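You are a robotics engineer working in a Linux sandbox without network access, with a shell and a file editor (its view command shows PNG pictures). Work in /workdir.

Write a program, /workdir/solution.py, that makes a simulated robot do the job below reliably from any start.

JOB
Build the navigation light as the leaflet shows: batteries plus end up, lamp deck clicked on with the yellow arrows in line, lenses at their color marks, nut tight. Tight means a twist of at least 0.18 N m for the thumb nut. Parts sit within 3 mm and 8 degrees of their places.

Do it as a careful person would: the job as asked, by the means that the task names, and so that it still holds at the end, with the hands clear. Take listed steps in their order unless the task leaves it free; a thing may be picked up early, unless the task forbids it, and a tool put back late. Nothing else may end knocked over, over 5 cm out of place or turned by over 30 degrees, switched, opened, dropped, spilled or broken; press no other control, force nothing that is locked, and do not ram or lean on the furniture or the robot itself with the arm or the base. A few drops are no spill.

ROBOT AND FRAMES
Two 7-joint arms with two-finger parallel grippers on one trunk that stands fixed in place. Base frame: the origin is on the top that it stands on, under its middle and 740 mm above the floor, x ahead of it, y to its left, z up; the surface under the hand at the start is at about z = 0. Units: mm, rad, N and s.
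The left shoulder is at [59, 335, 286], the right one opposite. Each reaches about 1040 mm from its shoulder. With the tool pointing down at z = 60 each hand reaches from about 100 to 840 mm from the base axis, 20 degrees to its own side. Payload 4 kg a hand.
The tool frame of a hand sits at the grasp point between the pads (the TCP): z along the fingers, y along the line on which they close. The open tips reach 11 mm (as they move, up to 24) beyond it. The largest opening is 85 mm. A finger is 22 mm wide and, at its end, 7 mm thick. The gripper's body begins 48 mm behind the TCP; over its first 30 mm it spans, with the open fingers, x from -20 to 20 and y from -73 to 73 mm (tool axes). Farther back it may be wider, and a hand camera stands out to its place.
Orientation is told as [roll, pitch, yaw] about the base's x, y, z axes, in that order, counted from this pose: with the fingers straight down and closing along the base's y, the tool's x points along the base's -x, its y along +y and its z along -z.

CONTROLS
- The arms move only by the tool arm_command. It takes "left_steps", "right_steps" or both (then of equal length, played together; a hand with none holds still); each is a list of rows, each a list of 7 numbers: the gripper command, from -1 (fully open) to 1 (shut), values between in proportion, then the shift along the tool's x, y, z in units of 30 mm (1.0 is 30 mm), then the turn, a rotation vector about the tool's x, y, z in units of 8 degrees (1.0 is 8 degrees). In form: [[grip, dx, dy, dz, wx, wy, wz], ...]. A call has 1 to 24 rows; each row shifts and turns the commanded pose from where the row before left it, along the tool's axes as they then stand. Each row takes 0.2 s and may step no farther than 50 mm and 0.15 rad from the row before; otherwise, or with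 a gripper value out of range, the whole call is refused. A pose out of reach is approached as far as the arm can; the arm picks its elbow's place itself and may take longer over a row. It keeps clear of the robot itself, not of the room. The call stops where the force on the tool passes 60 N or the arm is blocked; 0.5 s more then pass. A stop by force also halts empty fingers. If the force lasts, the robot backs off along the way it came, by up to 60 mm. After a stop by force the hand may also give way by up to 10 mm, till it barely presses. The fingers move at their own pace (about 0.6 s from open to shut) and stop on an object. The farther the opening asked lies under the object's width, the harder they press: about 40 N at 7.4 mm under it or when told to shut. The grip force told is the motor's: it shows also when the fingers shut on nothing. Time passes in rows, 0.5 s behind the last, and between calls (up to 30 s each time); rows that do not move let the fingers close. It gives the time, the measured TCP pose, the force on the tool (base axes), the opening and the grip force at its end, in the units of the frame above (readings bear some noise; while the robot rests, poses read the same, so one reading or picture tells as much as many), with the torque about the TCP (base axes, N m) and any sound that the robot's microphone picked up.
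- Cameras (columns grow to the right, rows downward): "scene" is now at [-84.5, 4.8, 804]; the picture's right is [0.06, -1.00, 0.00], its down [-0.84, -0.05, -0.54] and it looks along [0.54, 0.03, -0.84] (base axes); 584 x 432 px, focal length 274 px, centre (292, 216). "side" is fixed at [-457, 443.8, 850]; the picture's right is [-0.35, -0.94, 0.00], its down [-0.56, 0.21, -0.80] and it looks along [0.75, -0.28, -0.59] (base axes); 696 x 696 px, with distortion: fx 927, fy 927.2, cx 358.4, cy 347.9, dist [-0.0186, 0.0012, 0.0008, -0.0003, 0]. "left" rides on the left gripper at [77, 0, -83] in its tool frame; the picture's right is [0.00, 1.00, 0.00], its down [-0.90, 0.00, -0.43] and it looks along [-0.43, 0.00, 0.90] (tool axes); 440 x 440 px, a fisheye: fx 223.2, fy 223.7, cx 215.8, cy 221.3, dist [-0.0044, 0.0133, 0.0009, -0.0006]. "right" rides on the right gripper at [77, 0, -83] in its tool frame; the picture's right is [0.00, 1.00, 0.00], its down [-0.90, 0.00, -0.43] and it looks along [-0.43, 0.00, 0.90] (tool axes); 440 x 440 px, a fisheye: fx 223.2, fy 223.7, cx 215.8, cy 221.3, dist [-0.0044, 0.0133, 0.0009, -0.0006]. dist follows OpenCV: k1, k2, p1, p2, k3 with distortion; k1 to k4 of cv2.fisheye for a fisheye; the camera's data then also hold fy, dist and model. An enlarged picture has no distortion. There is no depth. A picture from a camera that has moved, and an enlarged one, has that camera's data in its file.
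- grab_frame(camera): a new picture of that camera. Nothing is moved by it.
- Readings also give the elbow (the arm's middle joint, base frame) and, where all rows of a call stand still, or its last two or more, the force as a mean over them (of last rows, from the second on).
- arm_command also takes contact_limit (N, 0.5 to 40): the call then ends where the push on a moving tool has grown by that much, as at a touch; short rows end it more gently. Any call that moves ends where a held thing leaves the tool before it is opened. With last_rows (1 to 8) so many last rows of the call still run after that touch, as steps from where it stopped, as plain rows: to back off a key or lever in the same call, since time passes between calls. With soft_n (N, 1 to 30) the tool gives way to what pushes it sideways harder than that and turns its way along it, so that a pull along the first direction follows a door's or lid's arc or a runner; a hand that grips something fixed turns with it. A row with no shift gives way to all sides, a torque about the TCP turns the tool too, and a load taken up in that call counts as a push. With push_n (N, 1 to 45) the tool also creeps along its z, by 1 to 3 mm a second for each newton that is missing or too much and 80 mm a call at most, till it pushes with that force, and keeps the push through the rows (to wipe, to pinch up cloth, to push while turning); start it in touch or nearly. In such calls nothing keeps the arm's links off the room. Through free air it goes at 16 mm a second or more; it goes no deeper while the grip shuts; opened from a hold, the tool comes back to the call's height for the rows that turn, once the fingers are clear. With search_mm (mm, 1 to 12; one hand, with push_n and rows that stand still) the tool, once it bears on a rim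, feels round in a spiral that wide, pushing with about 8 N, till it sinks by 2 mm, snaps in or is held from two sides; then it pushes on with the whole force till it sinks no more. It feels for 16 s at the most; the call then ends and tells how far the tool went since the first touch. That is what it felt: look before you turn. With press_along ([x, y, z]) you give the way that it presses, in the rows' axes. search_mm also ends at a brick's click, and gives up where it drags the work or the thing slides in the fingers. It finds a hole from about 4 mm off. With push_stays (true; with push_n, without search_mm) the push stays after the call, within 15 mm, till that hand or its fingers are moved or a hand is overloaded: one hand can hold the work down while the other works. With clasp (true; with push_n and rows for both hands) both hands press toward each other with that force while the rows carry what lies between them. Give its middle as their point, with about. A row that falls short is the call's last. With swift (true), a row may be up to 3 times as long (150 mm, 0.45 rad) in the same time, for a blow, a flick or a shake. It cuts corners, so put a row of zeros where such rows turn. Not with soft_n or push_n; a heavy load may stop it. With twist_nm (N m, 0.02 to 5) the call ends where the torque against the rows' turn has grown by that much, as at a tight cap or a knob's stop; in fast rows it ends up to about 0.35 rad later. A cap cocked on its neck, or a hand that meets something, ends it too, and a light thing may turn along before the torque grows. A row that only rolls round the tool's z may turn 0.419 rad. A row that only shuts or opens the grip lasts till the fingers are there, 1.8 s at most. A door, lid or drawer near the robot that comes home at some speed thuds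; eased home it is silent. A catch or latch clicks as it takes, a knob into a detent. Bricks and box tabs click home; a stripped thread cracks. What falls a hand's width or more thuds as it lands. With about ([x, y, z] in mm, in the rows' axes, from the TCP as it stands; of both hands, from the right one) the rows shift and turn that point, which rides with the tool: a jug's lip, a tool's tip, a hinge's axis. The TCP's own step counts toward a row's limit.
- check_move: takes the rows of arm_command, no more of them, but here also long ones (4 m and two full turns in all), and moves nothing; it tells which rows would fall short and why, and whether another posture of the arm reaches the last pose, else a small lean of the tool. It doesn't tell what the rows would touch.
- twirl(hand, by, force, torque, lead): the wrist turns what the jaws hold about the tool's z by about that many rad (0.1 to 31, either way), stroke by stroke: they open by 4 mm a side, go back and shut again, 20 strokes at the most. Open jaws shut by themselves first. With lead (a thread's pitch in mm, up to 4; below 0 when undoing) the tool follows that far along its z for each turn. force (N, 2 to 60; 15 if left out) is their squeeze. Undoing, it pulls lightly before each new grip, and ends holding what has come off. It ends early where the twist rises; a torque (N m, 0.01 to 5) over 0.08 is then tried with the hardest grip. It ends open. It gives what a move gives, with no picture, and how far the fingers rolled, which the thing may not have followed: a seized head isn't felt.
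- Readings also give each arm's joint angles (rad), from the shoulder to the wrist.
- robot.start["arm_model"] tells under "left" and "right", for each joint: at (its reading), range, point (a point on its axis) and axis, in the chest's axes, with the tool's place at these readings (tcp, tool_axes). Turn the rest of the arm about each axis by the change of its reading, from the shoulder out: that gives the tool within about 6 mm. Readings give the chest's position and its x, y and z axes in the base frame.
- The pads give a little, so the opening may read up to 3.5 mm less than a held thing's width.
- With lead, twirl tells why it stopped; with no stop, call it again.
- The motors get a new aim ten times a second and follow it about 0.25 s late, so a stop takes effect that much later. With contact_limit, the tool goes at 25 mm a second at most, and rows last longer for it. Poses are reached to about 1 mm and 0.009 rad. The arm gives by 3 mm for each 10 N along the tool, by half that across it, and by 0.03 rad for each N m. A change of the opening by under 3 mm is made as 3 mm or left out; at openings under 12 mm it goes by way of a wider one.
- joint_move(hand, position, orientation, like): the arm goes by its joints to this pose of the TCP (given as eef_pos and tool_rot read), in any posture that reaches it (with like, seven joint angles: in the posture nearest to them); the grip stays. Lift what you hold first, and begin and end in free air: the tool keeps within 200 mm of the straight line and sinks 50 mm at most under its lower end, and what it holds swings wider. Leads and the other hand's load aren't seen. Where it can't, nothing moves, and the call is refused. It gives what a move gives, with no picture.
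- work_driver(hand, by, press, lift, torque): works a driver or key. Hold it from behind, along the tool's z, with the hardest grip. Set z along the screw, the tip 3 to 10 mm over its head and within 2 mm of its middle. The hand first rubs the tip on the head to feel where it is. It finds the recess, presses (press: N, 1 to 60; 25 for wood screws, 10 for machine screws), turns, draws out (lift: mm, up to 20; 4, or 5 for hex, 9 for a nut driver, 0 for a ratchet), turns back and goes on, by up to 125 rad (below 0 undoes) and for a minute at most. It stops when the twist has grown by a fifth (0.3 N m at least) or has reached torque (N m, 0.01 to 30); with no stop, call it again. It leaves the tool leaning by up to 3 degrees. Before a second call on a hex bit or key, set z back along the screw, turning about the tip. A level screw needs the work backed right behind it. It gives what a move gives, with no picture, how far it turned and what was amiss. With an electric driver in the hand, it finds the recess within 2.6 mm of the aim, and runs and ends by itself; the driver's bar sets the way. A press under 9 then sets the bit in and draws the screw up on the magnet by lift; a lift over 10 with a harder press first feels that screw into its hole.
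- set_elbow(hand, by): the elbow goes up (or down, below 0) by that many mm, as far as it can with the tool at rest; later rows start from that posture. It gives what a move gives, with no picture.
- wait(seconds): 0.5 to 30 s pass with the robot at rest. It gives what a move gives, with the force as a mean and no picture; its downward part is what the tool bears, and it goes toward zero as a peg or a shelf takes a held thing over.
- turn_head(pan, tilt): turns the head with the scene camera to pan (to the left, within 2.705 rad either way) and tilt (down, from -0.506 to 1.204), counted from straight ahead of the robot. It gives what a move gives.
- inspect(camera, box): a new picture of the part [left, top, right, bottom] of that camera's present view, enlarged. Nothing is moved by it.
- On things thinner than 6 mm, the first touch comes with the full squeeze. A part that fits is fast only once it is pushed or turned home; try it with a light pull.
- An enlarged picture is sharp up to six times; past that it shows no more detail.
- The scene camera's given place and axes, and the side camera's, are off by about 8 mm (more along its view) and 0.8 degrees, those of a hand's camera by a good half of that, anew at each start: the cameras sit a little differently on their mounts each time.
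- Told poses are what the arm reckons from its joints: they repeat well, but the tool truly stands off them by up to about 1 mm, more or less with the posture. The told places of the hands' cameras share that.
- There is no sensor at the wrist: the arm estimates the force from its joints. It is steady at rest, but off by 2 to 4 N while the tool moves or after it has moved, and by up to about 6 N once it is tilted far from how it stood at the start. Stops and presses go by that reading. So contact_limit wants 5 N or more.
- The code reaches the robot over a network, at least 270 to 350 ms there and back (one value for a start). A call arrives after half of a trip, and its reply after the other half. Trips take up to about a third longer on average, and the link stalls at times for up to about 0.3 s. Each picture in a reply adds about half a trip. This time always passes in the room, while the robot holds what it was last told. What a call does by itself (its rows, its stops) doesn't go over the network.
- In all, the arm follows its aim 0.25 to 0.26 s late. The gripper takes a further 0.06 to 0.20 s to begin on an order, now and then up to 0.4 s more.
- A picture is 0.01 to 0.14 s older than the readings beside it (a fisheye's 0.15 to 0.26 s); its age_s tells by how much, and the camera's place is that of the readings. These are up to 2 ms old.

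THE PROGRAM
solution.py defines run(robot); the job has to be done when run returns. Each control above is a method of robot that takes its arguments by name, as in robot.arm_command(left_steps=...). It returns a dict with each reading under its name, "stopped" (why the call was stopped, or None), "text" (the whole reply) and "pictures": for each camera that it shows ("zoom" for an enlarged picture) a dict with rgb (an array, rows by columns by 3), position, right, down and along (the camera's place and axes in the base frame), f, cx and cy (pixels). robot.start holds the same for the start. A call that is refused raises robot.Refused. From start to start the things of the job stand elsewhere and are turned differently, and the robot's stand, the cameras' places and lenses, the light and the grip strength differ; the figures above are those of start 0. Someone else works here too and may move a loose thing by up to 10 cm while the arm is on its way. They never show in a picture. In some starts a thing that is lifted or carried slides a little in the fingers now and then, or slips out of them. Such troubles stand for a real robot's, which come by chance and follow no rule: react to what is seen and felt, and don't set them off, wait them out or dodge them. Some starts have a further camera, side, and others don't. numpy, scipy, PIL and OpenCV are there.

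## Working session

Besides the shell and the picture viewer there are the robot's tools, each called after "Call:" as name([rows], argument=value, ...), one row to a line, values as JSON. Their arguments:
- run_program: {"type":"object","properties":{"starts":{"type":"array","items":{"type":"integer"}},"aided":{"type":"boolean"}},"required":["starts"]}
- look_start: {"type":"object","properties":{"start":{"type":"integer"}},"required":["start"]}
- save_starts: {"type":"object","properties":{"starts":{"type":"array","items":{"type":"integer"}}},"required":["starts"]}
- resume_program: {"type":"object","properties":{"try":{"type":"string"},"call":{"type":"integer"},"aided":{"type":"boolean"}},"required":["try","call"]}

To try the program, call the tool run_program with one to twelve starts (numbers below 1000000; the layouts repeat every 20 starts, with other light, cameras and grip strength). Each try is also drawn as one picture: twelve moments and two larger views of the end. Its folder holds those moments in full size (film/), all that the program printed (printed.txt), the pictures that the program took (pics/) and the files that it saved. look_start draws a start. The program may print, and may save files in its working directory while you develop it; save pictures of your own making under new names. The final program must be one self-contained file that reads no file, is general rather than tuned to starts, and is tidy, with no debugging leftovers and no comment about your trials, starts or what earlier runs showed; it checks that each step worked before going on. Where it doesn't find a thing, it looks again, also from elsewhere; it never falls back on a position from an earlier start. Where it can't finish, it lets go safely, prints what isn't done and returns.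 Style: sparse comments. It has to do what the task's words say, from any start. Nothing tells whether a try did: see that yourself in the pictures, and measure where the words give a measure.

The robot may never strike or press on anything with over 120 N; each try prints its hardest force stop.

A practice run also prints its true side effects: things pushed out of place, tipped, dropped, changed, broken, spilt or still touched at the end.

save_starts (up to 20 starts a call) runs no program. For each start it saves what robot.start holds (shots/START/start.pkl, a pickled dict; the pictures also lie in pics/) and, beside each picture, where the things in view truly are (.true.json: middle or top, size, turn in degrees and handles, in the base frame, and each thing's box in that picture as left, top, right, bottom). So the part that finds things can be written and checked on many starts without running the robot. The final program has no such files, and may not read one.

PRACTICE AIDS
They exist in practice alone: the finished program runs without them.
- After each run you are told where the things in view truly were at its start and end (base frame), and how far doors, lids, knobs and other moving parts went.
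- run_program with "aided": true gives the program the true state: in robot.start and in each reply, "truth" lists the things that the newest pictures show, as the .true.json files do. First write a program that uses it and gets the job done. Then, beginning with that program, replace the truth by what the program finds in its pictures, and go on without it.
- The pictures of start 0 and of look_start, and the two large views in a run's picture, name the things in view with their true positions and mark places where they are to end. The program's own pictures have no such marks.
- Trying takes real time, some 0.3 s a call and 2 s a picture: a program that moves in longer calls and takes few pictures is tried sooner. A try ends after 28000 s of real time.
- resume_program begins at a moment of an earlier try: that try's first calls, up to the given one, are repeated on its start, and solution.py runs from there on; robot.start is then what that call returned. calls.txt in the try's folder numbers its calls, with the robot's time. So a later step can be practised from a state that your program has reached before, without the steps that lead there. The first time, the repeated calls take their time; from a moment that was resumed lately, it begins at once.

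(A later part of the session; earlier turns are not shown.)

```bash
cd /workdir; cat src/e_rig.py src/f_bench.py
```

```text
# ---------------------------------------------------------------- moving and looking

PARK = np.array([0, -0.1, 0, 1.15, 0, 1.3, 0])
LENS = shift(77, 0, -83) @ turn(y=-0.445) @ turn(z=np.pi / 2)


class Plan:
    def __init__(self, hand, index, cost, postures):
        self.hand, self.index, self.cost, self.postures = hand, index, cost, postures


class Rig:
    """The robot: its readings, its cameras and moves that keep clear of the room and the parts."""

    def __init__(self, robot):
        self.robot = robot
        self.state = dict(robot.start)
        chest = np.array(self.state["chest position"])
        self.arms = {hand: Arm(self.state["arm_model"][hand], chest) for hand in HANDS}
        self.room = Room()
        self.parts = []
        self.aim = {hand: self.pose(hand) for hand in HANDS}
        self.opening = {hand: 85.0 for hand in HANDS}
        self.frames = dict(robot.start["pictures"])
        self.mounts = {camera: np.eye(4) for camera in HANDS + ("scene",)}
        self.tints = {}
        self.heard = []

    def call(self, control, **arguments):
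        try:
            reply = getattr(self.robot, control)(**arguments)
        except self.robot.Refused as refusal:
            note("REFUSED", control, refusal)  # dbg
            raise Refusal(f"{control} was refused: {refusal}")
        self.state.update(reply)
        self.heard += [line for line in reply["text"].splitlines() if line.startswith("heard")]
        note_call(self, control, arguments, reply)  # dbg
        for part in filter(None, map(self.held, HANDS)):
            before, part.pose = part.middle, self.pose(part.hand) @ part.in_hand
            if self.width(part.hand) < 1.5 or "left the tool" in (reply.get("stopped") or ""):
                self.aim[part.hand] = self.pose(part.hand)
                part.lose(part.middle + np.clip(before - part.middle, -70, 70))
                raise Setback(f"the {part.name} slipped out of the hand")
        return reply

    def pose(self, hand):
        pose = shift(*self.state[hand + "_eef_pos"])
        pose[:3, :3] = Rotation.from_euler("xyz", self.state[hand + "_tool_rot"]).as_matrix()
        return pose @ DOWN

    def joints(self, hand):
        return np.array(self.state[hand + "_joint angles"])

    def width(self, hand):
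        return self.state[hand + "_grip_width"]

    def held(self, hand):
        return next((part for part in self.parts if part.hand == hand), None)

    def rows(self, hand, rows, **options):
        """Plays rows of (shift, turn) in the tool's axes."""
        grip = float(np.clip(1 - self.opening[hand] / 42.5, -1, 1))
        steps = [[grip, *(row[:3] / 30).tolist(), *(row[3:] / (8 * DEG)).tolist()] for row in np.array(rows, float)]
        for first in range(0, len(steps), 24):
            reply = self.call("arm_command", **{hand + "_steps": steps[first:first + 24]}, **options)
            if reply["stopped"]:
                break
        for row in np.array(rows, float):
            self.aim[hand] = self.aim[hand] @ shift(*row[:3]) @ turn(*row[3:])
        distance, angle = difference(self.aim[hand], self.pose(hand))
        if reply["stopped"] or "push_n" in options or distance > 4 or angle > 0.04:
            self.aim[hand] = self.pose(hand)
        return reply

    def glide(self, hand, goal, step=30.0, **options):
        """Moves in a straight line; tells whether nothing stopped it."""
        rest = inverse(self.aim[hand]) @ goal
        spin = Rotation.from_matrix(rest[:3, :3]).as_rotvec()
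        count = int(max(np.linalg.norm(rest[:3, 3]) / step, np.linalg.norm(spin) / 0.1)) + 1
        rows = [np.r_[rest[:3, 3] / count @ turn(*spin * i / count)[:3, :3], spin / count] for i in range(count)]
        return not self.rows(hand, rows, **options)["stopped"]

    def grip(self, hand, opening):
        self.opening[hand] = opening
        self.rows(hand, [np.zeros(6)])
        return self.width(hand)

    def roll(self, hand, angle, step=0.4, **options):
        """Turns the tool about its own axis; tells whether nothing stopped it."""
        count = int(abs(angle) / step) + 1
        return not self.rows(hand, [(0, 0, 0, 0, 0, angle / count)] * count, **options)["stopped"]

    def body(self, hand, opening=None):
        part = self.held(hand)
        if opening is None:
            opening = self.width(hand)
        if part is None:
            return hand_balls(opening)
        return np.vstack([hand_balls(opening), part.shape.placed_balls(part.in_hand)])

    def gap(self, hand, q, body, skip=(), other=None):
        """The clearance of each posture. The other arm is taken as it stands, or as given."""
        centres, radii = self.arms[hand].balls(q, body)
        far = OTHER[hand]
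        far_q = self.joints(far) if other is None else other
        far_centres, far_radii = self.arms[far].balls(far_q[None], hand_balls(self.width(far)))
        fixed = np.vstack([self.room.trunk, self.arms[far].column, np.c_[far_centres[0], far_radii]])
        column = self.arms[hand].column
        gaps = [ball_gap(centres, radii, fixed[:, :3], fixed[:, 3]),
                ball_gap(centres[:, 14:], radii[14:], column[:, :3], column[:, 3]),
                ball_gap(centres[:, 21:], radii[21:], centres[:, :8], radii[:8]),
                self.room.gap(centres[:, 2:], radii[2:]) - 5,
                ((centres[..., 2] - radii) * np.where(radii > 12, 2, 30))[:, :16 + len(hand_balls(0))].min(1)]
        things = [part.balls for part in self.parts if part.pose is not None and not part.hand and part not in skip]
        if things:
            things = np.vstack(things)
            gaps.append(2 * ball_gap(centres[:, 14:], radii[14:], things[:, :3], things[:, 3]))
        return np.min(gaps, axis=0)

    def plans(self, hand, tracks, costs=0.0, opening=None, skip=(), other=None):
        """Rates tracks, which are equally long lists of tool poses; gives the feasible ones, the best first."""
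        arm, tracks = self.arms[hand], np.array(tracks)
        costs = np.broadcast_to(costs, len(tracks))
        body = self.body(hand, opening)
        if other is None:
            other = self.joints(OTHER[hand]) if self.held(OTHER[hand]) else PARK
        found = []
        for swivel in (0.0, 0.7, -0.7):
            extra = costs + 1.5 * abs(swivel)
            index = np.flatnonzero(extra < min([plan.cost for plan in found], default=np.inf))
            q, postures, worst = None, np.zeros(tracks.shape[:2] + (7,)), np.zeros(len(tracks))
            for k in reversed(range(tracks.shape[1])):
                if len(index) == 0:
                    break
                before = arm.seed(tracks[index, k], swivel) if q is None else q
                after, slack = arm.solve(tracks[index, k], before)
                good = slack > 0.04
                if q is not None:
                    good &= np.abs(after - before).max(1) < 2
                index, q, slack = index[good], after[good], slack[good]
                gap = np.concatenate([self.gap(hand, q[i:i + 64], body, skip, other) for i in range(0, len(q), 64)] or [[]])
                postures[index, k] = q
                worst[index] = np.maximum(worst[index], 2 * np.maximum(1 - slack / 0.25, 0) ** 2
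                                          + 3 * np.maximum(1 - gap / 30, 0) ** 2)
                index, q = index[gap > 0], q[gap > 0]
            for i in index:
                way = 0.2 * np.abs(postures[i, 0] - self.joints(hand)).max()
                found.append(Plan(hand, i, extra[i] + worst[i] + way, postures[i]))
        return sorted(found, key=lambda plan: plan.cost)

    def passable(self, hand, start, end, skip):
        q = start + np.linspace(0, 1, int(np.abs(end - start).max() / 0.04) + 3)[:, None] * (end - start)
        tcp = self.arms[hand].chain(q)[2][:, :3, 3]
        line = tcp[-1] - tcp[0]
        along = np.clip((tcp - tcp[0]) @ line / max(line @ line, 1), 0, 1)
        if np.linalg.norm(tcp - tcp[0] - along[:, None] * line, axis=1).max() > 170:
            return False
        lower_end = tcp[[0, -1], 2].min()
        if tcp[:, 2].min() < lower_end - (12 if lower_end < 220 else 35):
            return False
        gap = self.gap(hand, q, self.body(hand), skip)
        away = np.linalg.norm(tcp[:, None] - tcp[[0, -1]], axis=2)
        return bool(np.all(gap >= np.minimum(20, (gap[[0, -1]] - 3 + 0.1 * away).min(1))))

    def route(self, hand, goal, skip, refused):
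        """Postures that lead to the goal, leaving out the legs that were refused."""
        def free(a, b):
            return all(np.abs(np.r_[a, b] - leg).max() > 0.2 for leg in refused) and self.passable(hand, a, b, skip)

        arm, start = self.arms[hand], self.joints(hand)
        if free(start, goal):
            return [goal]
        stops = []
        for q in (start, goal, (start + goal) / 2):
            pose = arm.chain(q[None])[2][0]
            moved = np.array([shift(x, y, z) @ pose for x, y in ((0, 0), (70, 0), (-70, 0), (0, 70), (0, -70))
                              for z in (0, 60, 140, 260) if x or y or z])
            raised, slack = arm.solve(moved, np.tile(q, (len(moved), 1)))
            stops += list(raised[slack > 0.04])
            stops += [np.r_[swing, PARK[1:6], q[6]] for swing in (0, q[0] / 2, q[0])]
        stops = np.array(stops)
        nodes = np.vstack([start, goal, stops[self.gap(hand, stops, self.body(hand), skip) > 8]])
        length = np.abs(nodes[:, None] - nodes).max(2) + 0.4
        checked = set()
        for _ in range(400):
            cost, after = length[:, 1].copy(), np.ones(len(nodes), int)
            cost[1] = 0
            for _ in range(4):
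                after, cost = np.argmin(length + cost, 1), (length + cost).min(1)
                cost[1] = 0
            if not np.isfinite(cost[0]):
                break
            path = [0]
            while path[-1] != 1 and len(path) < 8:
                path.append(after[path[-1]])
            for a, b in zip(path, path[1:]):
                if (a, b) not in checked and not free(nodes[a], nodes[b]):
                    length[a, b] = length[b, a] = np.inf
                    break
                checked.add((a, b))
            else:
                return list(nodes[path[1:]])
        raise Setback(f"the {hand} arm finds no clear way")

    def travel(self, hand, goal, skip=(), refused=()):
        """Goes to a posture by the joints."""
        for q in self.route(hand, goal, skip, refused):
            pose = self.arms[hand].chain(q[None])[2][0]
            angles = Rotation.from_matrix((pose @ DOWN)[:3, :3]).as_euler("xyz")
            try:
                reply = self.call("joint_move", hand=hand, position=pose[:3, 3].tolist(), orientation=angles.tolist(),
                                  like=q.tolist())
            except Refusal:
                if len(refused) == 4:
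                    raise
                return self.travel(hand, goal, skip, (*refused, np.r_[self.joints(hand), q]))
            self.aim[hand] = self.pose(hand)
            if reply["stopped"] or difference(pose, self.pose(hand))[0] > 10:
                raise Setback(f"the {hand} arm was stopped on its way")

    def park(self, hand):
        now = self.joints(hand)
        if np.abs(now - PARK)[:6].max() > 0.15:
            self.travel(hand, np.r_[PARK[:6], np.clip(now[6], -2.0, 2.0)])

    def start(self, plan, skip=()):
        """Goes to the first pose of a plan, with the other arm out of the way unless it is at work."""
        if not self.held(OTHER[plan.hand]):
            self.park(OTHER[plan.hand])
        self.travel(plan.hand, plan.postures[0], skip)

    def picture(self, camera, centre, reach):
        """An enlarged picture of what lies within reach of centre."""
        frame = self.frames[camera]
        height, width = frame["rgb"].shape[:2]
        told = camera_pose(frame) if camera == "scene" else self.pose(camera) @ LENS
        x, y, z = apply(inverse(told @ self.mounts[camera]), centre)
        distance = np.linalg.norm([x, y, z])
        scale = 1 / z if camera == "scene" else np.arctan2(np.hypot(x, y), z) / max(np.hypot(x, y), 1e-6)
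        half = np.clip(frame["f"] * np.arctan(reach / distance), height / 12 + 1, 0.26 * height)
        half = np.array([half * width / height, half])
        middle = np.clip(frame["f"] * scale * np.array([x, y]) + (frame["cx"], frame["cy"]), half, (width, height) - half)
        reply = self.call("inspect", camera=camera, box=[int(v) for v in np.r_[middle - half, middle + half]])
        return self.view(camera, reply["pictures"]["zoom"])

    def view(self, camera, frame):
        if camera not in self.tints:
            self.tints[camera] = table_tint(frame["rgb"])
        bodies = [(TRUNK, np.eye(4))]
        if self.room.leaflet is not None:
            bodies.append((LEAFLET, self.room.leaflet @ turn(x=np.pi / 2)))
        if camera in HANDS:
            bodies.append((finger_solids(self.width(camera)), self.pose(camera)))
        view = View(frame, self.mounts[camera], self.tints[camera], bodies)
        view.camera = camera
        view.tag = f"{CALLS[0]:03d}_{camera}"  # dbg
        keep(self, view, frame)  # dbg
        return view


# ---------------------------------------------------------------- keeping track of the parts


class Part:
    """A loose thing. In a hand, in_hand is its pose in the tool frame and width the opening that it keeps."""

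    def __init__(self, shape):
        self.shape, self.name = shape, shape.name
        self.pose = self.hand = self.in_hand = self.width = self.lost_near = None
        self.exact = False

    def lose(self, near):
        self.pose, self.hand, self.exact, self.lost_near = None, None, False, near

    @property
    def middle(self):
        return apply(self.pose, self.shape.centre)

    @property
    def body(self):
        return self.shape.shown(self.pose), self.pose

    @property
    def balls(self):
        return self.shape.placed_balls(self.pose)

    @property
    def top(self):
        return apply(self.pose, self.shape.hull)[:, 2].max()


class Bench(Rig):
    """The robot with its map of the table."""

    def __init__(self, robot):
        super().__init__(robot)
        self.parts = [Part(shape) for shape in SHAPES for _ in range(shape.count)]
        self.base = next(part for part in self.parts if part.shape is BASE)

    def others(self, but=None):
        return [part for part in self.parts if part is not but and part.pose is not None]

    def bodies(self, but):
        """The parts that may hide, or stand behind, the one that is looked at."""
        return [part.body for part in self.others(but) if part.hand
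                or (part.exact and np.linalg.norm(part.middle - but.middle) < 110 + part.shape.size)]

    def take_stock(self, views, wanted, lost=None):
        """Enters in the map those of the wanted parts that the views show, and gives them. The lost one may lie anyhow."""
        found = [(score, shape, pose, view.pose[:3, 3]) for view in views for shape in dict.fromkeys(part.shape for part in wanted)
                 for score, pose in detect(view, shape, lost is not None and shape is lost.shape)]
        fixed = [part for part in self.others() if part not in wanted or (part is self.base and part.shape is not BASE)]
        seen = []
        for score, shape, pose, eye in sorted(found, key=lambda item: -item[0]):
            middle = apply(pose, shape.centre)
            free = [part for part in wanted if part.shape is shape and part not in seen]
            outside = np.any(middle[:2] < self.room.low) or np.any(middle[:2] > self.room.high)
            if not free or score < (0.6 if outside else 0.47):
                continue
            known = [part for part in seen + fixed if part not in free]
            rays = unit(apply(pose, shape.hull[::5]) * 0.7 + middle * 0.3 - eye)
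            if np.isfinite(cast([part.body for part in known], eye, rays)[0]).mean() > 0.55 or any(
                    np.linalg.norm((part.middle - middle)[:2]) < 0.4 * min(part.shape.size + shape.size, 100)
                    for part in known if not part.hand):
                continue
            part = min(free, key=lambda part: 45 if part.pose is None else np.linalg.norm(part.middle - middle))
            note(f"   seen {shape.name} {score:.2f} {P4(pose)} was {P4(part.pose)}")  # dbg
            part.pose, part.exact = pose, False
            seen.append(part)
            self.room.admit(middle)
        if isinstance(views, list): show(views[0], seen, "stock")  # dbg
        return seen

    def survey(self, lost=None):
        """Looks over the table from the head."""
        for hand in HANDS:
            if not self.held(hand):
                self.park(hand)
        self.call("turn_head", pan=0.0, tilt=1.1)
        self.frames["scene"] = self.call("grab_frame", camera="scene")["pictures"]["scene"]
        if "scene" not in self.tints:
            self.picture("scene", (330, 0, 0), 250)
        if self.room.leaflet is None:
            self.room.leaflet = find_leaflet(self.view("scene", self.frames["scene"]))
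            note("leaflet", P4(self.room.leaflet))  # dbg
        tiles = [(x, y, 0) for x in (110, 290, 490, 730) for y in (-400, -135, 135, 400)]
        self.take_stock((self.picture("scene", tile, 150) for tile in tiles), [part for part in self.parts if not part.hand], lost)

    def correct_survey(self):
        """Shifts what only the head has seen by the error of its camera, which the base's true place shows."""
        for hand in HANDS:
            self.park(hand)
        offsets = [(self.base.pose - pose)[:2, 3] for _, pose in detect(self.picture("scene", self.base.middle, 120), BASE)]
        offset = min(offsets, key=np.linalg.norm, default=(0, 0))
        note("survey offset", offsets)  # dbg
        if np.linalg.norm(offset) > 40:
            return
        move, told = shift(*offset), camera_pose(self.frames["scene"])
        self.mounts["scene"] = inverse(told) @ move @ told @ self.mounts["scene"]
        for part in self.others():
            if not part.exact:
                part.pose = move @ part.pose
        if self.room.leaflet is not None:
            self.room.leaflet = move @ self.room.leaflet

    def vantage(self, hand, point, height, yaws=circle(12), leans=(0, 25 * DEG), aside=50):
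        """Plans for looking down at a point."""
        options = [(yaw, side, lean) for yaw in yaws for lean in leans for side in (circle(4) if lean else [0])]
        tracks = [[shift(*point) @ turn(z=yaw + side) @ turn(y=lean) @ turn(z=-side) @ DOWN @ shift(-aside, 0, -height)]
                  for yaw, side, lean in options]
        return self.plans(hand, tracks, np.array([8 * lean ** 2 for _, _, lean in options]))

    def idle(self, hand):
        return 0.8 * (np.abs(self.joints(OTHER[hand]) - PARK)[:6].max() > 0.15)

    def look_down(self, point, hands):
        """Brings a hand's camera high over a point, on a side from which no camera looks now; gives that hand, or None."""
        def sightline(tool):
            return unit((tool @ LENS)[:3, 3] - point)

        def cost(plan):
            line = sightline(self.arms[plan.hand].chain(plan.postures)[2][0])
            return plan.cost + self.idle(plan.hand) + 3 * any(line @ sightline(self.pose(hand)) > 0.88 for hand in HANDS)

        for plan in sorted((plan for hand in hands for plan in self.vantage(hand, point, 250, aside=-45)), key=cost)[:4]:
            try:
                self.start(plan)
            except Setback:
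                continue
            return plan.hand
        return None

    def search(self, part):
        """Looks for a part: near its last place, then from the head, then all over the table."""
        if part.pose is not None:
            part.lose(part.middle)
        near = part.lost_near
        note("search", part.name, near)  # dbg
        hands = [hand for hand in HANDS if self.held(hand)] or HANDS
        places = [(x, y) for x in (300, 500, 110, 700) for y in (390, 130, -130, -390)]
        for place in [near, near] * (near is not None) + [None] + places:
            if place is None:
                self.survey(part)
            else:
                hand = self.look_down(np.r_[place[:2], 0], hands)
                if hand and self.take_stock([self.picture(hand, np.r_[place[:2], 0], 190)], [part], part):
                    self.measure(part, hand)
            if part.pose is not None:
                return
        raise Missing(f"the {part.name} is nowhere to be seen")

    def measure(self, part, hand, margin=14):
        """Refines the place of a part that rests on the table from a close picture; gives that picture, or None."""
        shape, others = part.shape, self.bodies(part)
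        view = self.picture(hand, part.middle, min(shape.size, 60) + margin)

        def refined(pose, reach=2.7):
            pose, quality = fit(shape.shown(pose), pose, [view], reach=reach, others=others, frame=shift(*apply(pose, shape.centre)))
            return rate(view, shape, pose, quality, others), pose

        guesses = [refined(part.pose)] + [refined(part.pose, 8)] * (not part.exact)
        if max(score for score, _ in guesses) < 0.72:
            guesses += [refined(part.pose, 12), refined(view.nearby(shape, part.pose, margin, others), 4)]
            guesses += [found for found in detect(view, shape, True, others)
                        if np.linalg.norm(apply(found[1], shape.centre) - part.middle) < 15 + margin]
        score, pose = max(guesses, key=lambda guess: guess[0])
        if shape in (NUT, LID) and abs(pose[2, 2]) > 0.9:
            score, pose = max(refined(pose), refined(shape.upturned(pose), 5.5), key=lambda guess: guess[0])
        if any(solid.mark for solid in shape.shown(pose)):
            spun = max((pose @ turn(z=spin) for spin in circle(60)), key=lambda spun: view.marks(shape, spun, others))
            if view.marks(shape, spun, others) > max(view.marks(shape, pose, others), 0) + 0.4:
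                score, pose = refined(spun)
            if not part.exact or difference(pose, part.pose)[0] > 4:
                score *= view.marks(shape, pose, others) > -0.3 or LENSES[0] in shape.pieces
        note(f"   measure {part.name} {score:.2f} {P4(pose)} was {P4(part.pose)} {TRUE(self, part)}")  # dbg
        if score > 0.5:
            part.pose, part.exact = pose, True
        show(view, [part], "measure", others)  # dbg
        return view if score > 0.5 else None

    def calibrate(self, hand):
        """Finds how the camera sits on its hand, from several views of the bare base; tells whether they agree."""
        base, views, sightings = self.base, [], []
        if base.pose is None:
            self.search(base)
        for yaw, height, aside in ((0, 190, 50), (80, 70, 10), (170, 60, 70), (260, 110, 20), (310, 150, 130)):
            yaws = (yaw + np.array([0, -25, 25, -50, 50])) * DEG
            plans = self.vantage(hand, base.middle, height, yaws, (0, 20 * DEG, 40 * DEG), aside)
            if not plans:
                continue
            self.start(plans[0])
            view = self.picture(hand, base.middle, 72 if views else 90)
            found = [(score, pose) for score, pose in detect(view, BASE) if difference(pose, base.pose)[0] < 40]
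            note("   cal", [(round(float(s), 2), P4(p)) for s, p in found])  # dbg
            if found:
                views.append(view)
                sightings.append(max(found, key=lambda sighting: sighting[0]))
                base.pose = sightings[0][1]
            elif not views:
                self.search(base)
                return False
        if len(views) < 3:
            return False
        mount, place = rough_mount(views, [apply(pose, (0, 0, 15)) for _, pose in sightings])
        for view in views:
            view.mount = mount
        pose = max(sightings, key=lambda sighting: sighting[0])[1]
        pose, quality = fit(BASE.solids, shift(*place - pose[:2, 3]) @ pose, views, reach=8, mount_spread=MOUNT_SPREAD)
        fits = [fit(BASE.solids, pose, [view], reach=1.8) for view in views]
        note(f"calibrated {hand} q{quality:.2f} {P4(pose)} {[(round(difference(p, pose)[0], 2), round(q, 2)) for p, q in fits]} {views[0].mount[:3, 3]} {Rotation.from_matrix(views[0].mount[:3, :3]).as_rotvec() * 1000}".replace("np.float64", ""))  # dbg
        if any(difference(alone, pose)[0] > 1.2 or share < 0.6 * quality for alone, share in fits) or quality < 0.35:
            for view in views: base.pose = pose; show(view, [base], "cal")  # dbg
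            return False
        self.mounts[hand], base.pose = views[0].mount, pose
        return self.measure(base, hand) is not None
```

```bash
cd /workdir; cat src/g_hands.py
```

```text
# ---------------------------------------------------------------- picking up and putting down

STANDOFF = 85
TIGHT = np.array([2, 2, 0.4, 0.006, 0.012, 0.015])
LOOSE = np.array([5, 2, 5, 0.01, 0.2, 0.1])


class Grasp:
    """The tool's pose on a part: fingertips at a level, closing along y of place, leaning about their lower corner."""

    def __init__(self, level, width, lean=0, flip=False, cost=0.0, edge=7.0, place=np.eye(4)):
        self.width, self.opening, self.cost = width, min(width + 18, 84), cost + abs(lean) / 25
        corner = place @ shift(edge, 0, level + 3.5) @ turn(y=lean * DEG) @ shift(-7)
        self.pose = corner @ DOWN @ shift(z=3.5 - tip_reach(width)) @ turn(z=np.pi * flip)


def leaning(level, width, leans, **more):
    return [Grasp(level, width, lean, flip, **more) for lean in leans for flip in (False, True)]


def wall(radius, side, bearing=0):
    return turn(z=bearing * DEG) @ shift(radius) @ turn(z=side * np.pi / 2)


def building_grasps(shape):
    """The grasps in which a part is built in. A battery is held near the pads' edge, to clear its neighbours."""
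    if shape is DECK:
        return [Grasp(50.8, 9, cost=0.4 * (1 + np.cos(spin)), place=turn(z=spin)) for spin in circle(18)]
    if shape in LENSES:
        return [Grasp(26.3, 5.5, cost=abs(bearing) / 25, place=wall(24.85, side, bearing))
                for bearing in (0, -20, 20) for side in (-1, 1)]
    if shape is SEAL:
        return [Grasp(2.5, 7, place=wall(27.1, side)) for side in (-1, 1)]
    if shape is BATTERY:
        return leaning(35, 14, [0], place=shift(6))
    return [Grasp(*{LAMP: (7, 17.5), LID: (8.3, 22), NUT: (5.5, 25.5)}[shape])]


def shifting_grasps(shape):
    """The grasps in which a part is moved or turned over on the table."""
    if shape in LENSES:
        span = shape.solids[0].span
        chord, foot = 55.2 * np.sin(span), 24.45 * np.cos(span)
        return (building_grasps(shape) + [grasp for side in (-1, 1) for grasp in leaning(20, 7, (18, 35), place=wall(24.4, side))]
                + leaning(9, chord, (45,), edge=foot + 13.7, cost=1) + leaning(9, chord, (45,), edge=5 - foot, place=turn(z=np.pi), cost=1))
    if shape is SEAL:
        return [grasp for side in (-1, 1) for grasp in leaning(1.2, 7, (0, 6), place=wall(27.1, side))]
    if shape is BASE:
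        return [grasp for spin in circle(12) for grasp in leaning(26, 50, (0, 15, 30), place=turn(z=spin))]
    upturned = shape.upturned(np.eye(4))
    return {BATTERY: leaning(30, 14, (0, 18, 33, 45)) + leaning(24, 14, (45,), place=upturned),
            DECK: leaning(51, 9, (0, 20)) + leaning(10, 61, (30, 42, 54, 66, 78, 90), edge=-2),
            LAMP: leaning(2, 17.5, (0, 20, 35, 45)),
            LID: leaning(8.3, 22, (0, 15, 30), edge=5) + leaning(4, 63, (38, 46, 54), edge=3, place=upturned),
            NUT: leaning(2, 25.5, (0, 20, 35, 45), edge=4) + leaning(1, 25.5, (45,), edge=4, place=upturned)}[shape]


def rescuing_grasps(shape):
    """Grasps from above on a part that has fallen over, to get it out of a tight place."""
    grasps = []
    for place in (inverse(rest) @ turn(z=yaw) for rest in shape.rests[1:] if shape is not DECK for yaw in circle(4)):
        width = round(np.ptp(apply(inverse(place), shape.hull)[:, 1]), 1)
        grasps += [Grasp(2, width, lean, flip, 1.5, 7 - lean / 9, place) for lean in (0, 22, 45) for flip in (False, True)]
    return grasps


def rests(shape):
    """The poses in which a part may be let go, the most upright first. From the tipped ones it falls upright."""
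    tipped = {DECK: [20], LID: [68, 74]}.get(shape, [])
    return sorted(shape.rests + [shape.resting(turn(y=pitch * DEG)) for pitch in tipped], key=tilt)


def twins(shape, pose):
    """A pose, and the upturned one if the part is the same that way."""
    return [pose, shape.upturned(pose)] if shape in (LAMP, *LENSES) and abs(pose[2, 2]) < 0.5 else [pose]


def spins(pose, free=True):
    """A pose, and if it is free to spin about its axis, the others that are as good."""
    if not free:
        return [pose]
    return [pose @ turn(z=heading(pose[2, :2]) * (abs(pose[2, 2]) < 0.9) + spin) for spin in circle(18)]


def spun_like(pose, like):
    relative = pose[:3, :3].T @ like[:3, :3]
    return pose @ turn(z=np.arctan2(relative[1, 0] - relative[0, 1], relative[0, 0] + relative[1, 1]))


def is_round(shape, building):
    return shape in (BATTERY, SEAL, LAMP, LID, NUT) or (shape is DECK and not building)


class Move:
    """A way to take a part with one hand and bring it to a goal, on the light (building) or on the table."""

    def __init__(self, grasp, tool, pick, goal, cost, building):
        self.hand, self.grasp, self.tool, self.pick = pick.hand, grasp, tool, pick
        self.goal, self.cost, self.building = goal, cost, building


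class Hands(Bench):
    """Takes parts from the table and sets them down."""

    def rise(self, part, pose):
        """How far a part is lifted from a pose to pass over the others."""
        hull = apply(pose, part.shape.hull)
        tops = [other.top for other in self.others(part) if np.linalg.norm((other.middle - hull.mean(0))[:2]) < 170]
        return max(max(tops + [50]) + 22 - hull[:, 2].min(), 25)

    def reachable(self, hand, tools, track, costs, opening, skip):
        usable = [i for i, tool in enumerate(tools) if tool[2, 2] < -0.25 and abs(tool[2, 1]) < 0.56]
        if not usable:
            return []
        costs = np.broadcast_to(costs, len(tools))[usable] + [3 * tools[i][2, 1] ** 2 for i in usable]
        plans = self.plans(hand, [track(tools[i]) for i in usable], costs, opening, skip)
        for plan in plans:
            plan.index = usable[plan.index]
        return plans

    def picks(self, part, grasps, building):
        """The best way to each grasp, as {(hand, grasp): (tool pose, plan)}."""
        poses = [pose for twin in twins(part.shape, part.pose) for pose in spins(twin, is_round(part.shape, building))]
        rise, best = self.rise(part, part.pose), {}
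        for hand in HANDS:
            for opening in sorted({grasp.opening for grasp in grasps}):
                options = [(grasp, pose @ grasp.pose) for grasp in grasps if grasp.opening == opening for pose in poses]
                for plan in self.reachable(hand, [tool for _, tool in options],
                                           lambda tool: [tool @ shift(z=-STANDOFF), tool @ shift(z=-30), tool, shift(z=rise) @ tool],
                                           [grasp.cost + self.idle(hand) for grasp, _ in options], opening, [part]):
                    best.setdefault((hand, options[plan.index][0]), (options[plan.index][1], plan))
        return best

    def landings(self, hand, part, width, options, building, costs=0.0):
        """Plans for options of (goal of the part, tool's pose on the part)."""
        rise = self.rise(part, options[0][0])

        def track(tool):
            if building:
                return [shift(z=rise) @ tool @ shift(-45 - min(part.shape.size, 32)), shift(z=rise) @ tool, tool]
            return [shift(z=rise) @ tool, tool, tool @ shift(z=-60)]

        return self.reachable(hand, [goal @ on_part for goal, on_part in options], track, costs, width + 8,
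                              [part] + [self.base] * building)

    def free_to_spin(self, part, building):
        return is_round(part.shape, building) and not (building and part.shape is BATTERY)

    def best_move(self, part, picks, goals, building):
        moves = []
        for hand, width in dict.fromkeys((hand, grasp.width) for hand, grasp in picks):
            options = [(pose, grasp, goal) for picker, grasp in picks if (picker, grasp.width) == (hand, width)
                       for goal in goals for pose in spins(goal, self.free_to_spin(part, building))]
            costs = [picks[hand, grasp][1].cost for _, grasp, _ in options]
            if min(costs) < min([move.cost for move in moves], default=np.inf):
                for plan in self.landings(hand, part, width, [(pose, grasp.pose) for pose, grasp, _ in options], building, costs)[:1]:
                    _, grasp, goal = options[plan.index]
                    moves.append(Move(grasp, *picks[hand, grasp], goal, plan.cost, building))
        return min(moves, key=lambda move: move.cost, default=None)

    def free_spots(self, part):
        """Places with room round them that both arms reach well, the best first."""
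        spots = np.array([(x, y, 0) for x in range(220, 560, 15) for y in range(-300, 301, 15)], float)
        balls = np.vstack([other.balls for other in self.others(part)])
        room = (np.linalg.norm(spots[:, None, :2] - balls[:, :2], axis=2) - balls[:, 3]).min(1) - part.shape.size
        room = np.minimum(room, self.room.gap(spots[:, None] + (0, 0, 60), np.zeros(1)) - 90)
        merit = np.minimum(room, 60) - 0.15 * np.linalg.norm(spots - (340, 0, 0), axis=1)
        kept = []
        for i in np.argsort(-merit):
            if room[i] > 10 and all(np.linalg.norm(spots[i] - spot) > 60 for spot in kept):
                kept.append(spots[i])
        return kept[:8]

    def table_goals(self, part, spot, rest):
        if part is self.base:
            return [shift(*spot) @ turn(z=heading(part.pose[:, 0]) + yaw) for yaw in (0, -0.3, 0.3)]
        return [shift(*spot) @ turn(z=yaw) @ rest for yaw in (circle(12) if part.shape in LENSES or 0.1 < tilt(rest) < 3 else [0])]

    def open_goals(self, part, goals):
        """Of the goals for a part, those at which it stands, or lies so that a hand can come at its top slantwise."""
        if abs(goals[0][2, 2]) > 0.1:
            return goals
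        tools = [shift(*apply(goal, part.shape.centre)[:2], 30) @ turn(z=heading(goal[:, 2])) @ turn(y=45 * DEG) @ DOWN @ turn(z=flip)
                 for goal in goals for flip in (0, np.pi)]
        plans = [plan for hand in HANDS for plan in self.plans(hand, [[tool] for tool in tools], 0.0, 70, [part])]
        return [goals[i] for i in sorted({plan.index // 2 for plan in plans if plan.cost < 1.5})]

    def shifting_move(self, part, grasps):
        """A move that leaves the part upright, or nearer to it, on a free spot."""
        picks, spots = self.picks(part, grasps, False), self.free_spots(part)
        for rest in rests(part.shape):
            if not picks or tilt(rest) > tilt(part.pose) + 0.3:
                break
            moves = []
            for k, spot in enumerate(spots):
                goals = self.open_goals(part, self.table_goals(part, spot, rest))
                move = goals and self.best_move(part, picks, goals, False)
                if move:
                    move.cost += 0.4 * k
                    moves.append(move)
                    if len(moves) == 3:
                        break
            if moves:
                return min(moves, key=lambda move: move.cost)
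        return None

    def pick(self, part, choose):
        """Looks at a part and takes it, by the move that choose gives. Where glare spoils that look, one from above does."""
        seen_from_above = False
        for _ in range(7):
            if part.pose is None:
                self.search(part)
            move = choose()
            if move is None:
                part.lose(part.middle)
                raise Setback(f"no hand reaches the {part.name}")
            hand, standoff = move.hand, move.tool @ shift(z=-STANDOFF)
            note(f"pick {part.name} {hand} {move.building} cost {move.cost:.2f} tool {P4(move.tool @ DOWN)} goal {P4(move.goal)}")  # dbg
            distance, angle = difference(standoff, self.pose(hand))
            if distance < 45 and angle < 0.5 and np.abs(move.pick.postures[0] - self.joints(hand)).max() < 0.6:
                self.opening[hand] = move.grasp.opening
                self.glide(hand, standoff)
            else:
                self.start(move.pick)
                self.grip(hand, move.grasp.opening)
            if not self.measure(part, hand, 26) and not seen_from_above:
                before = part.middle
                self.search(part)
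                seen_from_above = part.exact and np.linalg.norm(part.middle - before) < 10
                continue
            planned = move.tool @ inverse(move.grasp.pose)
            part.pose = max(twins(part.shape, part.pose), key=lambda pose: pose[:3, 2] @ planned[:3, 2])
            if is_round(part.shape, move.building):
                part.pose = spun_like(part.pose, planned)
            tool = part.pose @ move.grasp.pose
            distance, angle = difference(tool, move.tool)
            if distance < 14 and angle < 0.3:
                self.take(part, hand, tool, move.grasp)
                return move
        raise Setback(f"the {part.name} does not keep its place")

    def approach(self, hand, goal, way, **options):
        """Moves to a pose over the last stretch way, making up for what the arm lags across it."""
        if not self.glide(hand, shift(*-way) @ goal, step=18):
            return False
        lag = (self.pose(hand) - goal)[:3, 3]
        lag -= unit(way) * (lag @ unit(way))
        return self.glide(hand, shift(*-np.clip(lag, -1, 1)) @ goal, step=5, **options)

    def hover(self, hand, goal, tolerance):
        """Comes down to a pose, again if need be, till what the arm lags is made up for; tells whether the way was free."""
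        aim = goal
        for _ in range(5):
            self.glide(hand, shift(z=6) @ aim, step=18)
            if not self.glide(hand, aim, step=3, contact_limit=9):
                return False
            miss = (goal - self.pose(hand))[:3, 3]
            if np.linalg.norm(miss[:2]) < tolerance:
                break
            aim = shift(*0.8 * np.clip(miss, -1.5, 1.5)) @ aim
        return True

    def take(self, part, hand, tool, grasp):
        if not self.approach(hand, tool, 32 * tool[:3, 2], contact_limit=9) and difference(tool, self.pose(hand))[0] > 2:
            self.glide(hand, self.pose(hand) @ shift(z=-STANDOFF))
            raise Setback(f"the fingers met something over the {part.name}")
        width = self.grip(hand, 0.0)
        if abs(width - grasp.width + 0.7) > 3:
            self.grip(hand, grasp.opening)
            self.glide(hand, self.aim[hand] @ shift(z=-STANDOFF))
            raise Setback(f"the fingers missed the {part.name}")
        off_centre = (inverse(self.pose(hand)) @ tool)[1, 3]
        part.hand, part.width = hand, width
        part.in_hand = shift(y=-off_centre) @ inverse(self.pose(hand)) @ part.pose
        self.glide(hand, shift(z=self.rise(part, part.pose)) @ self.aim[hand], step=20)

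    def check_grip(self, part):
        """Measures how a part sits in the fingers; tells whether it was made out."""
        hand, shape = part.hand, part.shape
        view, tool, others = self.picture(hand, part.middle, shape.size + 14), self.pose(hand), self.bodies(part)
        frame = tool @ shift(z=tip_reach(self.width(hand)) - 6)

        def fitted(start, spread, reach, handicap):
            pose, quality = fit(shape.shown(start), start, [view], spread, reach, others, frame)
            note(f"   grip {part.name} q{quality:.2f} {REL(frame, part.pose, pose)} {TRUE(self, part) if not handicap else ''}")  # dbg
            return quality - handicap, pose

        guesses = [fitted(part.pose, TIGHT, 2.7, 0), fitted(part.pose, LOOSE, 5.5, 0.13)]
        if shape in (NUT, LID):
            guesses.append(fitted(shape.upturned(part.pose), TIGHT, 4, 0.1))
        if max(quality for quality, _ in guesses) < 0.4:
            guesses += [fitted(frame @ shift(z=slide) @ turn(y=pitch * DEG) @ inverse(frame) @ part.pose, LOOSE, 4, 0.2)
                        for slide in (0, 6) for pitch in (-24, -12, 0, 12, 24)]
        quality, pose = max(guesses, key=lambda guess: guess[0])
        if quality > 0.2:
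            part.pose, part.in_hand = pose, inverse(tool) @ pose
        show(view, [part], "grip", others)  # dbg
        return quality > 0.2

    def carry(self, part, goal, building):
        """Brings a held part over its goal."""
        hand = part.hand
        options = [(pose, inverse(part.in_hand)) for pose in spins(goal, self.free_to_spin(part, building))]
        part.hand = None
        plans = self.landings(hand, part, part.width, options, building)
        part.hand = hand
        if not plans:
            raise Setback(f"the {part.name} cannot be brought to its place")
        self.start(plans[0])

    def release(self, part, back=60.0):
        hand = part.hand
        part.hand = None
        self.grip(hand, np.clip(part.width + (7 if part.width < 20 else 14), 12.2, 85))
        self.glide(hand, self.aim[hand] @ shift(z=-back), step=15)

    def set_down(self, part, goal):
        hand = part.hand
        self.carry(part, goal, False)
        before = part.in_hand
        self.check_grip(part)
        if difference(before, part.in_hand)[1] > 0.1:
            self.carry(part, goal, False)
        if is_round(part.shape, False):
            goal = spun_like(goal, part.pose)
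        tool = goal @ inverse(part.in_hand)
        self.glide(hand, shift(z=14) @ tool, step=18)
        self.glide(hand, shift(z=-1) @ tool, step=3, contact_limit=6)
        self.release(part)
        if not any(abs(tilt(goal) - tilt(rest)) < 0.1 for rest in part.shape.rests):
            foot = min(apply(goal, part.shape.hull), key=lambda point: point[2])
            goal = shift(*foot[:2]) @ turn(z=heading(goal[:2, 2])) @ shift(-31)
        part.pose, part.exact = goal, False

    def put_aside(self, part):
        """Sets a held part down on a free spot, as upright as it can."""
        for goal in (goal for rest in rests(part.shape) for spot in self.free_spots(part)[:4]
                     for goal in self.table_goals(part, spot, rest)):
            try:
                return self.set_down(part, goal)
            except Setback:
                if not part.hand:
                    raise
        raise Setback(f"there is no place to put the {part.name}")

    def back_off(self, hand):
        """Lifts a hand, with what it holds, clear of the parts round it."""
        part, tool = self.held(hand), self.pose(hand)
        lowest = (apply(tool, self.body(hand)[:, :3])[:, 2] - self.body(hand)[:, 3]).min()
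        tops = [other.top for other in self.others(part) if np.linalg.norm((other.middle - tool[:3, 3])[:2]) < 170]
        if lowest < max(tops + [50]) + 12:
            self.aim[hand] = tool
            self.glide(hand, shift(z=max(tops + [50]) + 22 - lowest) @ tool, step=12)
```

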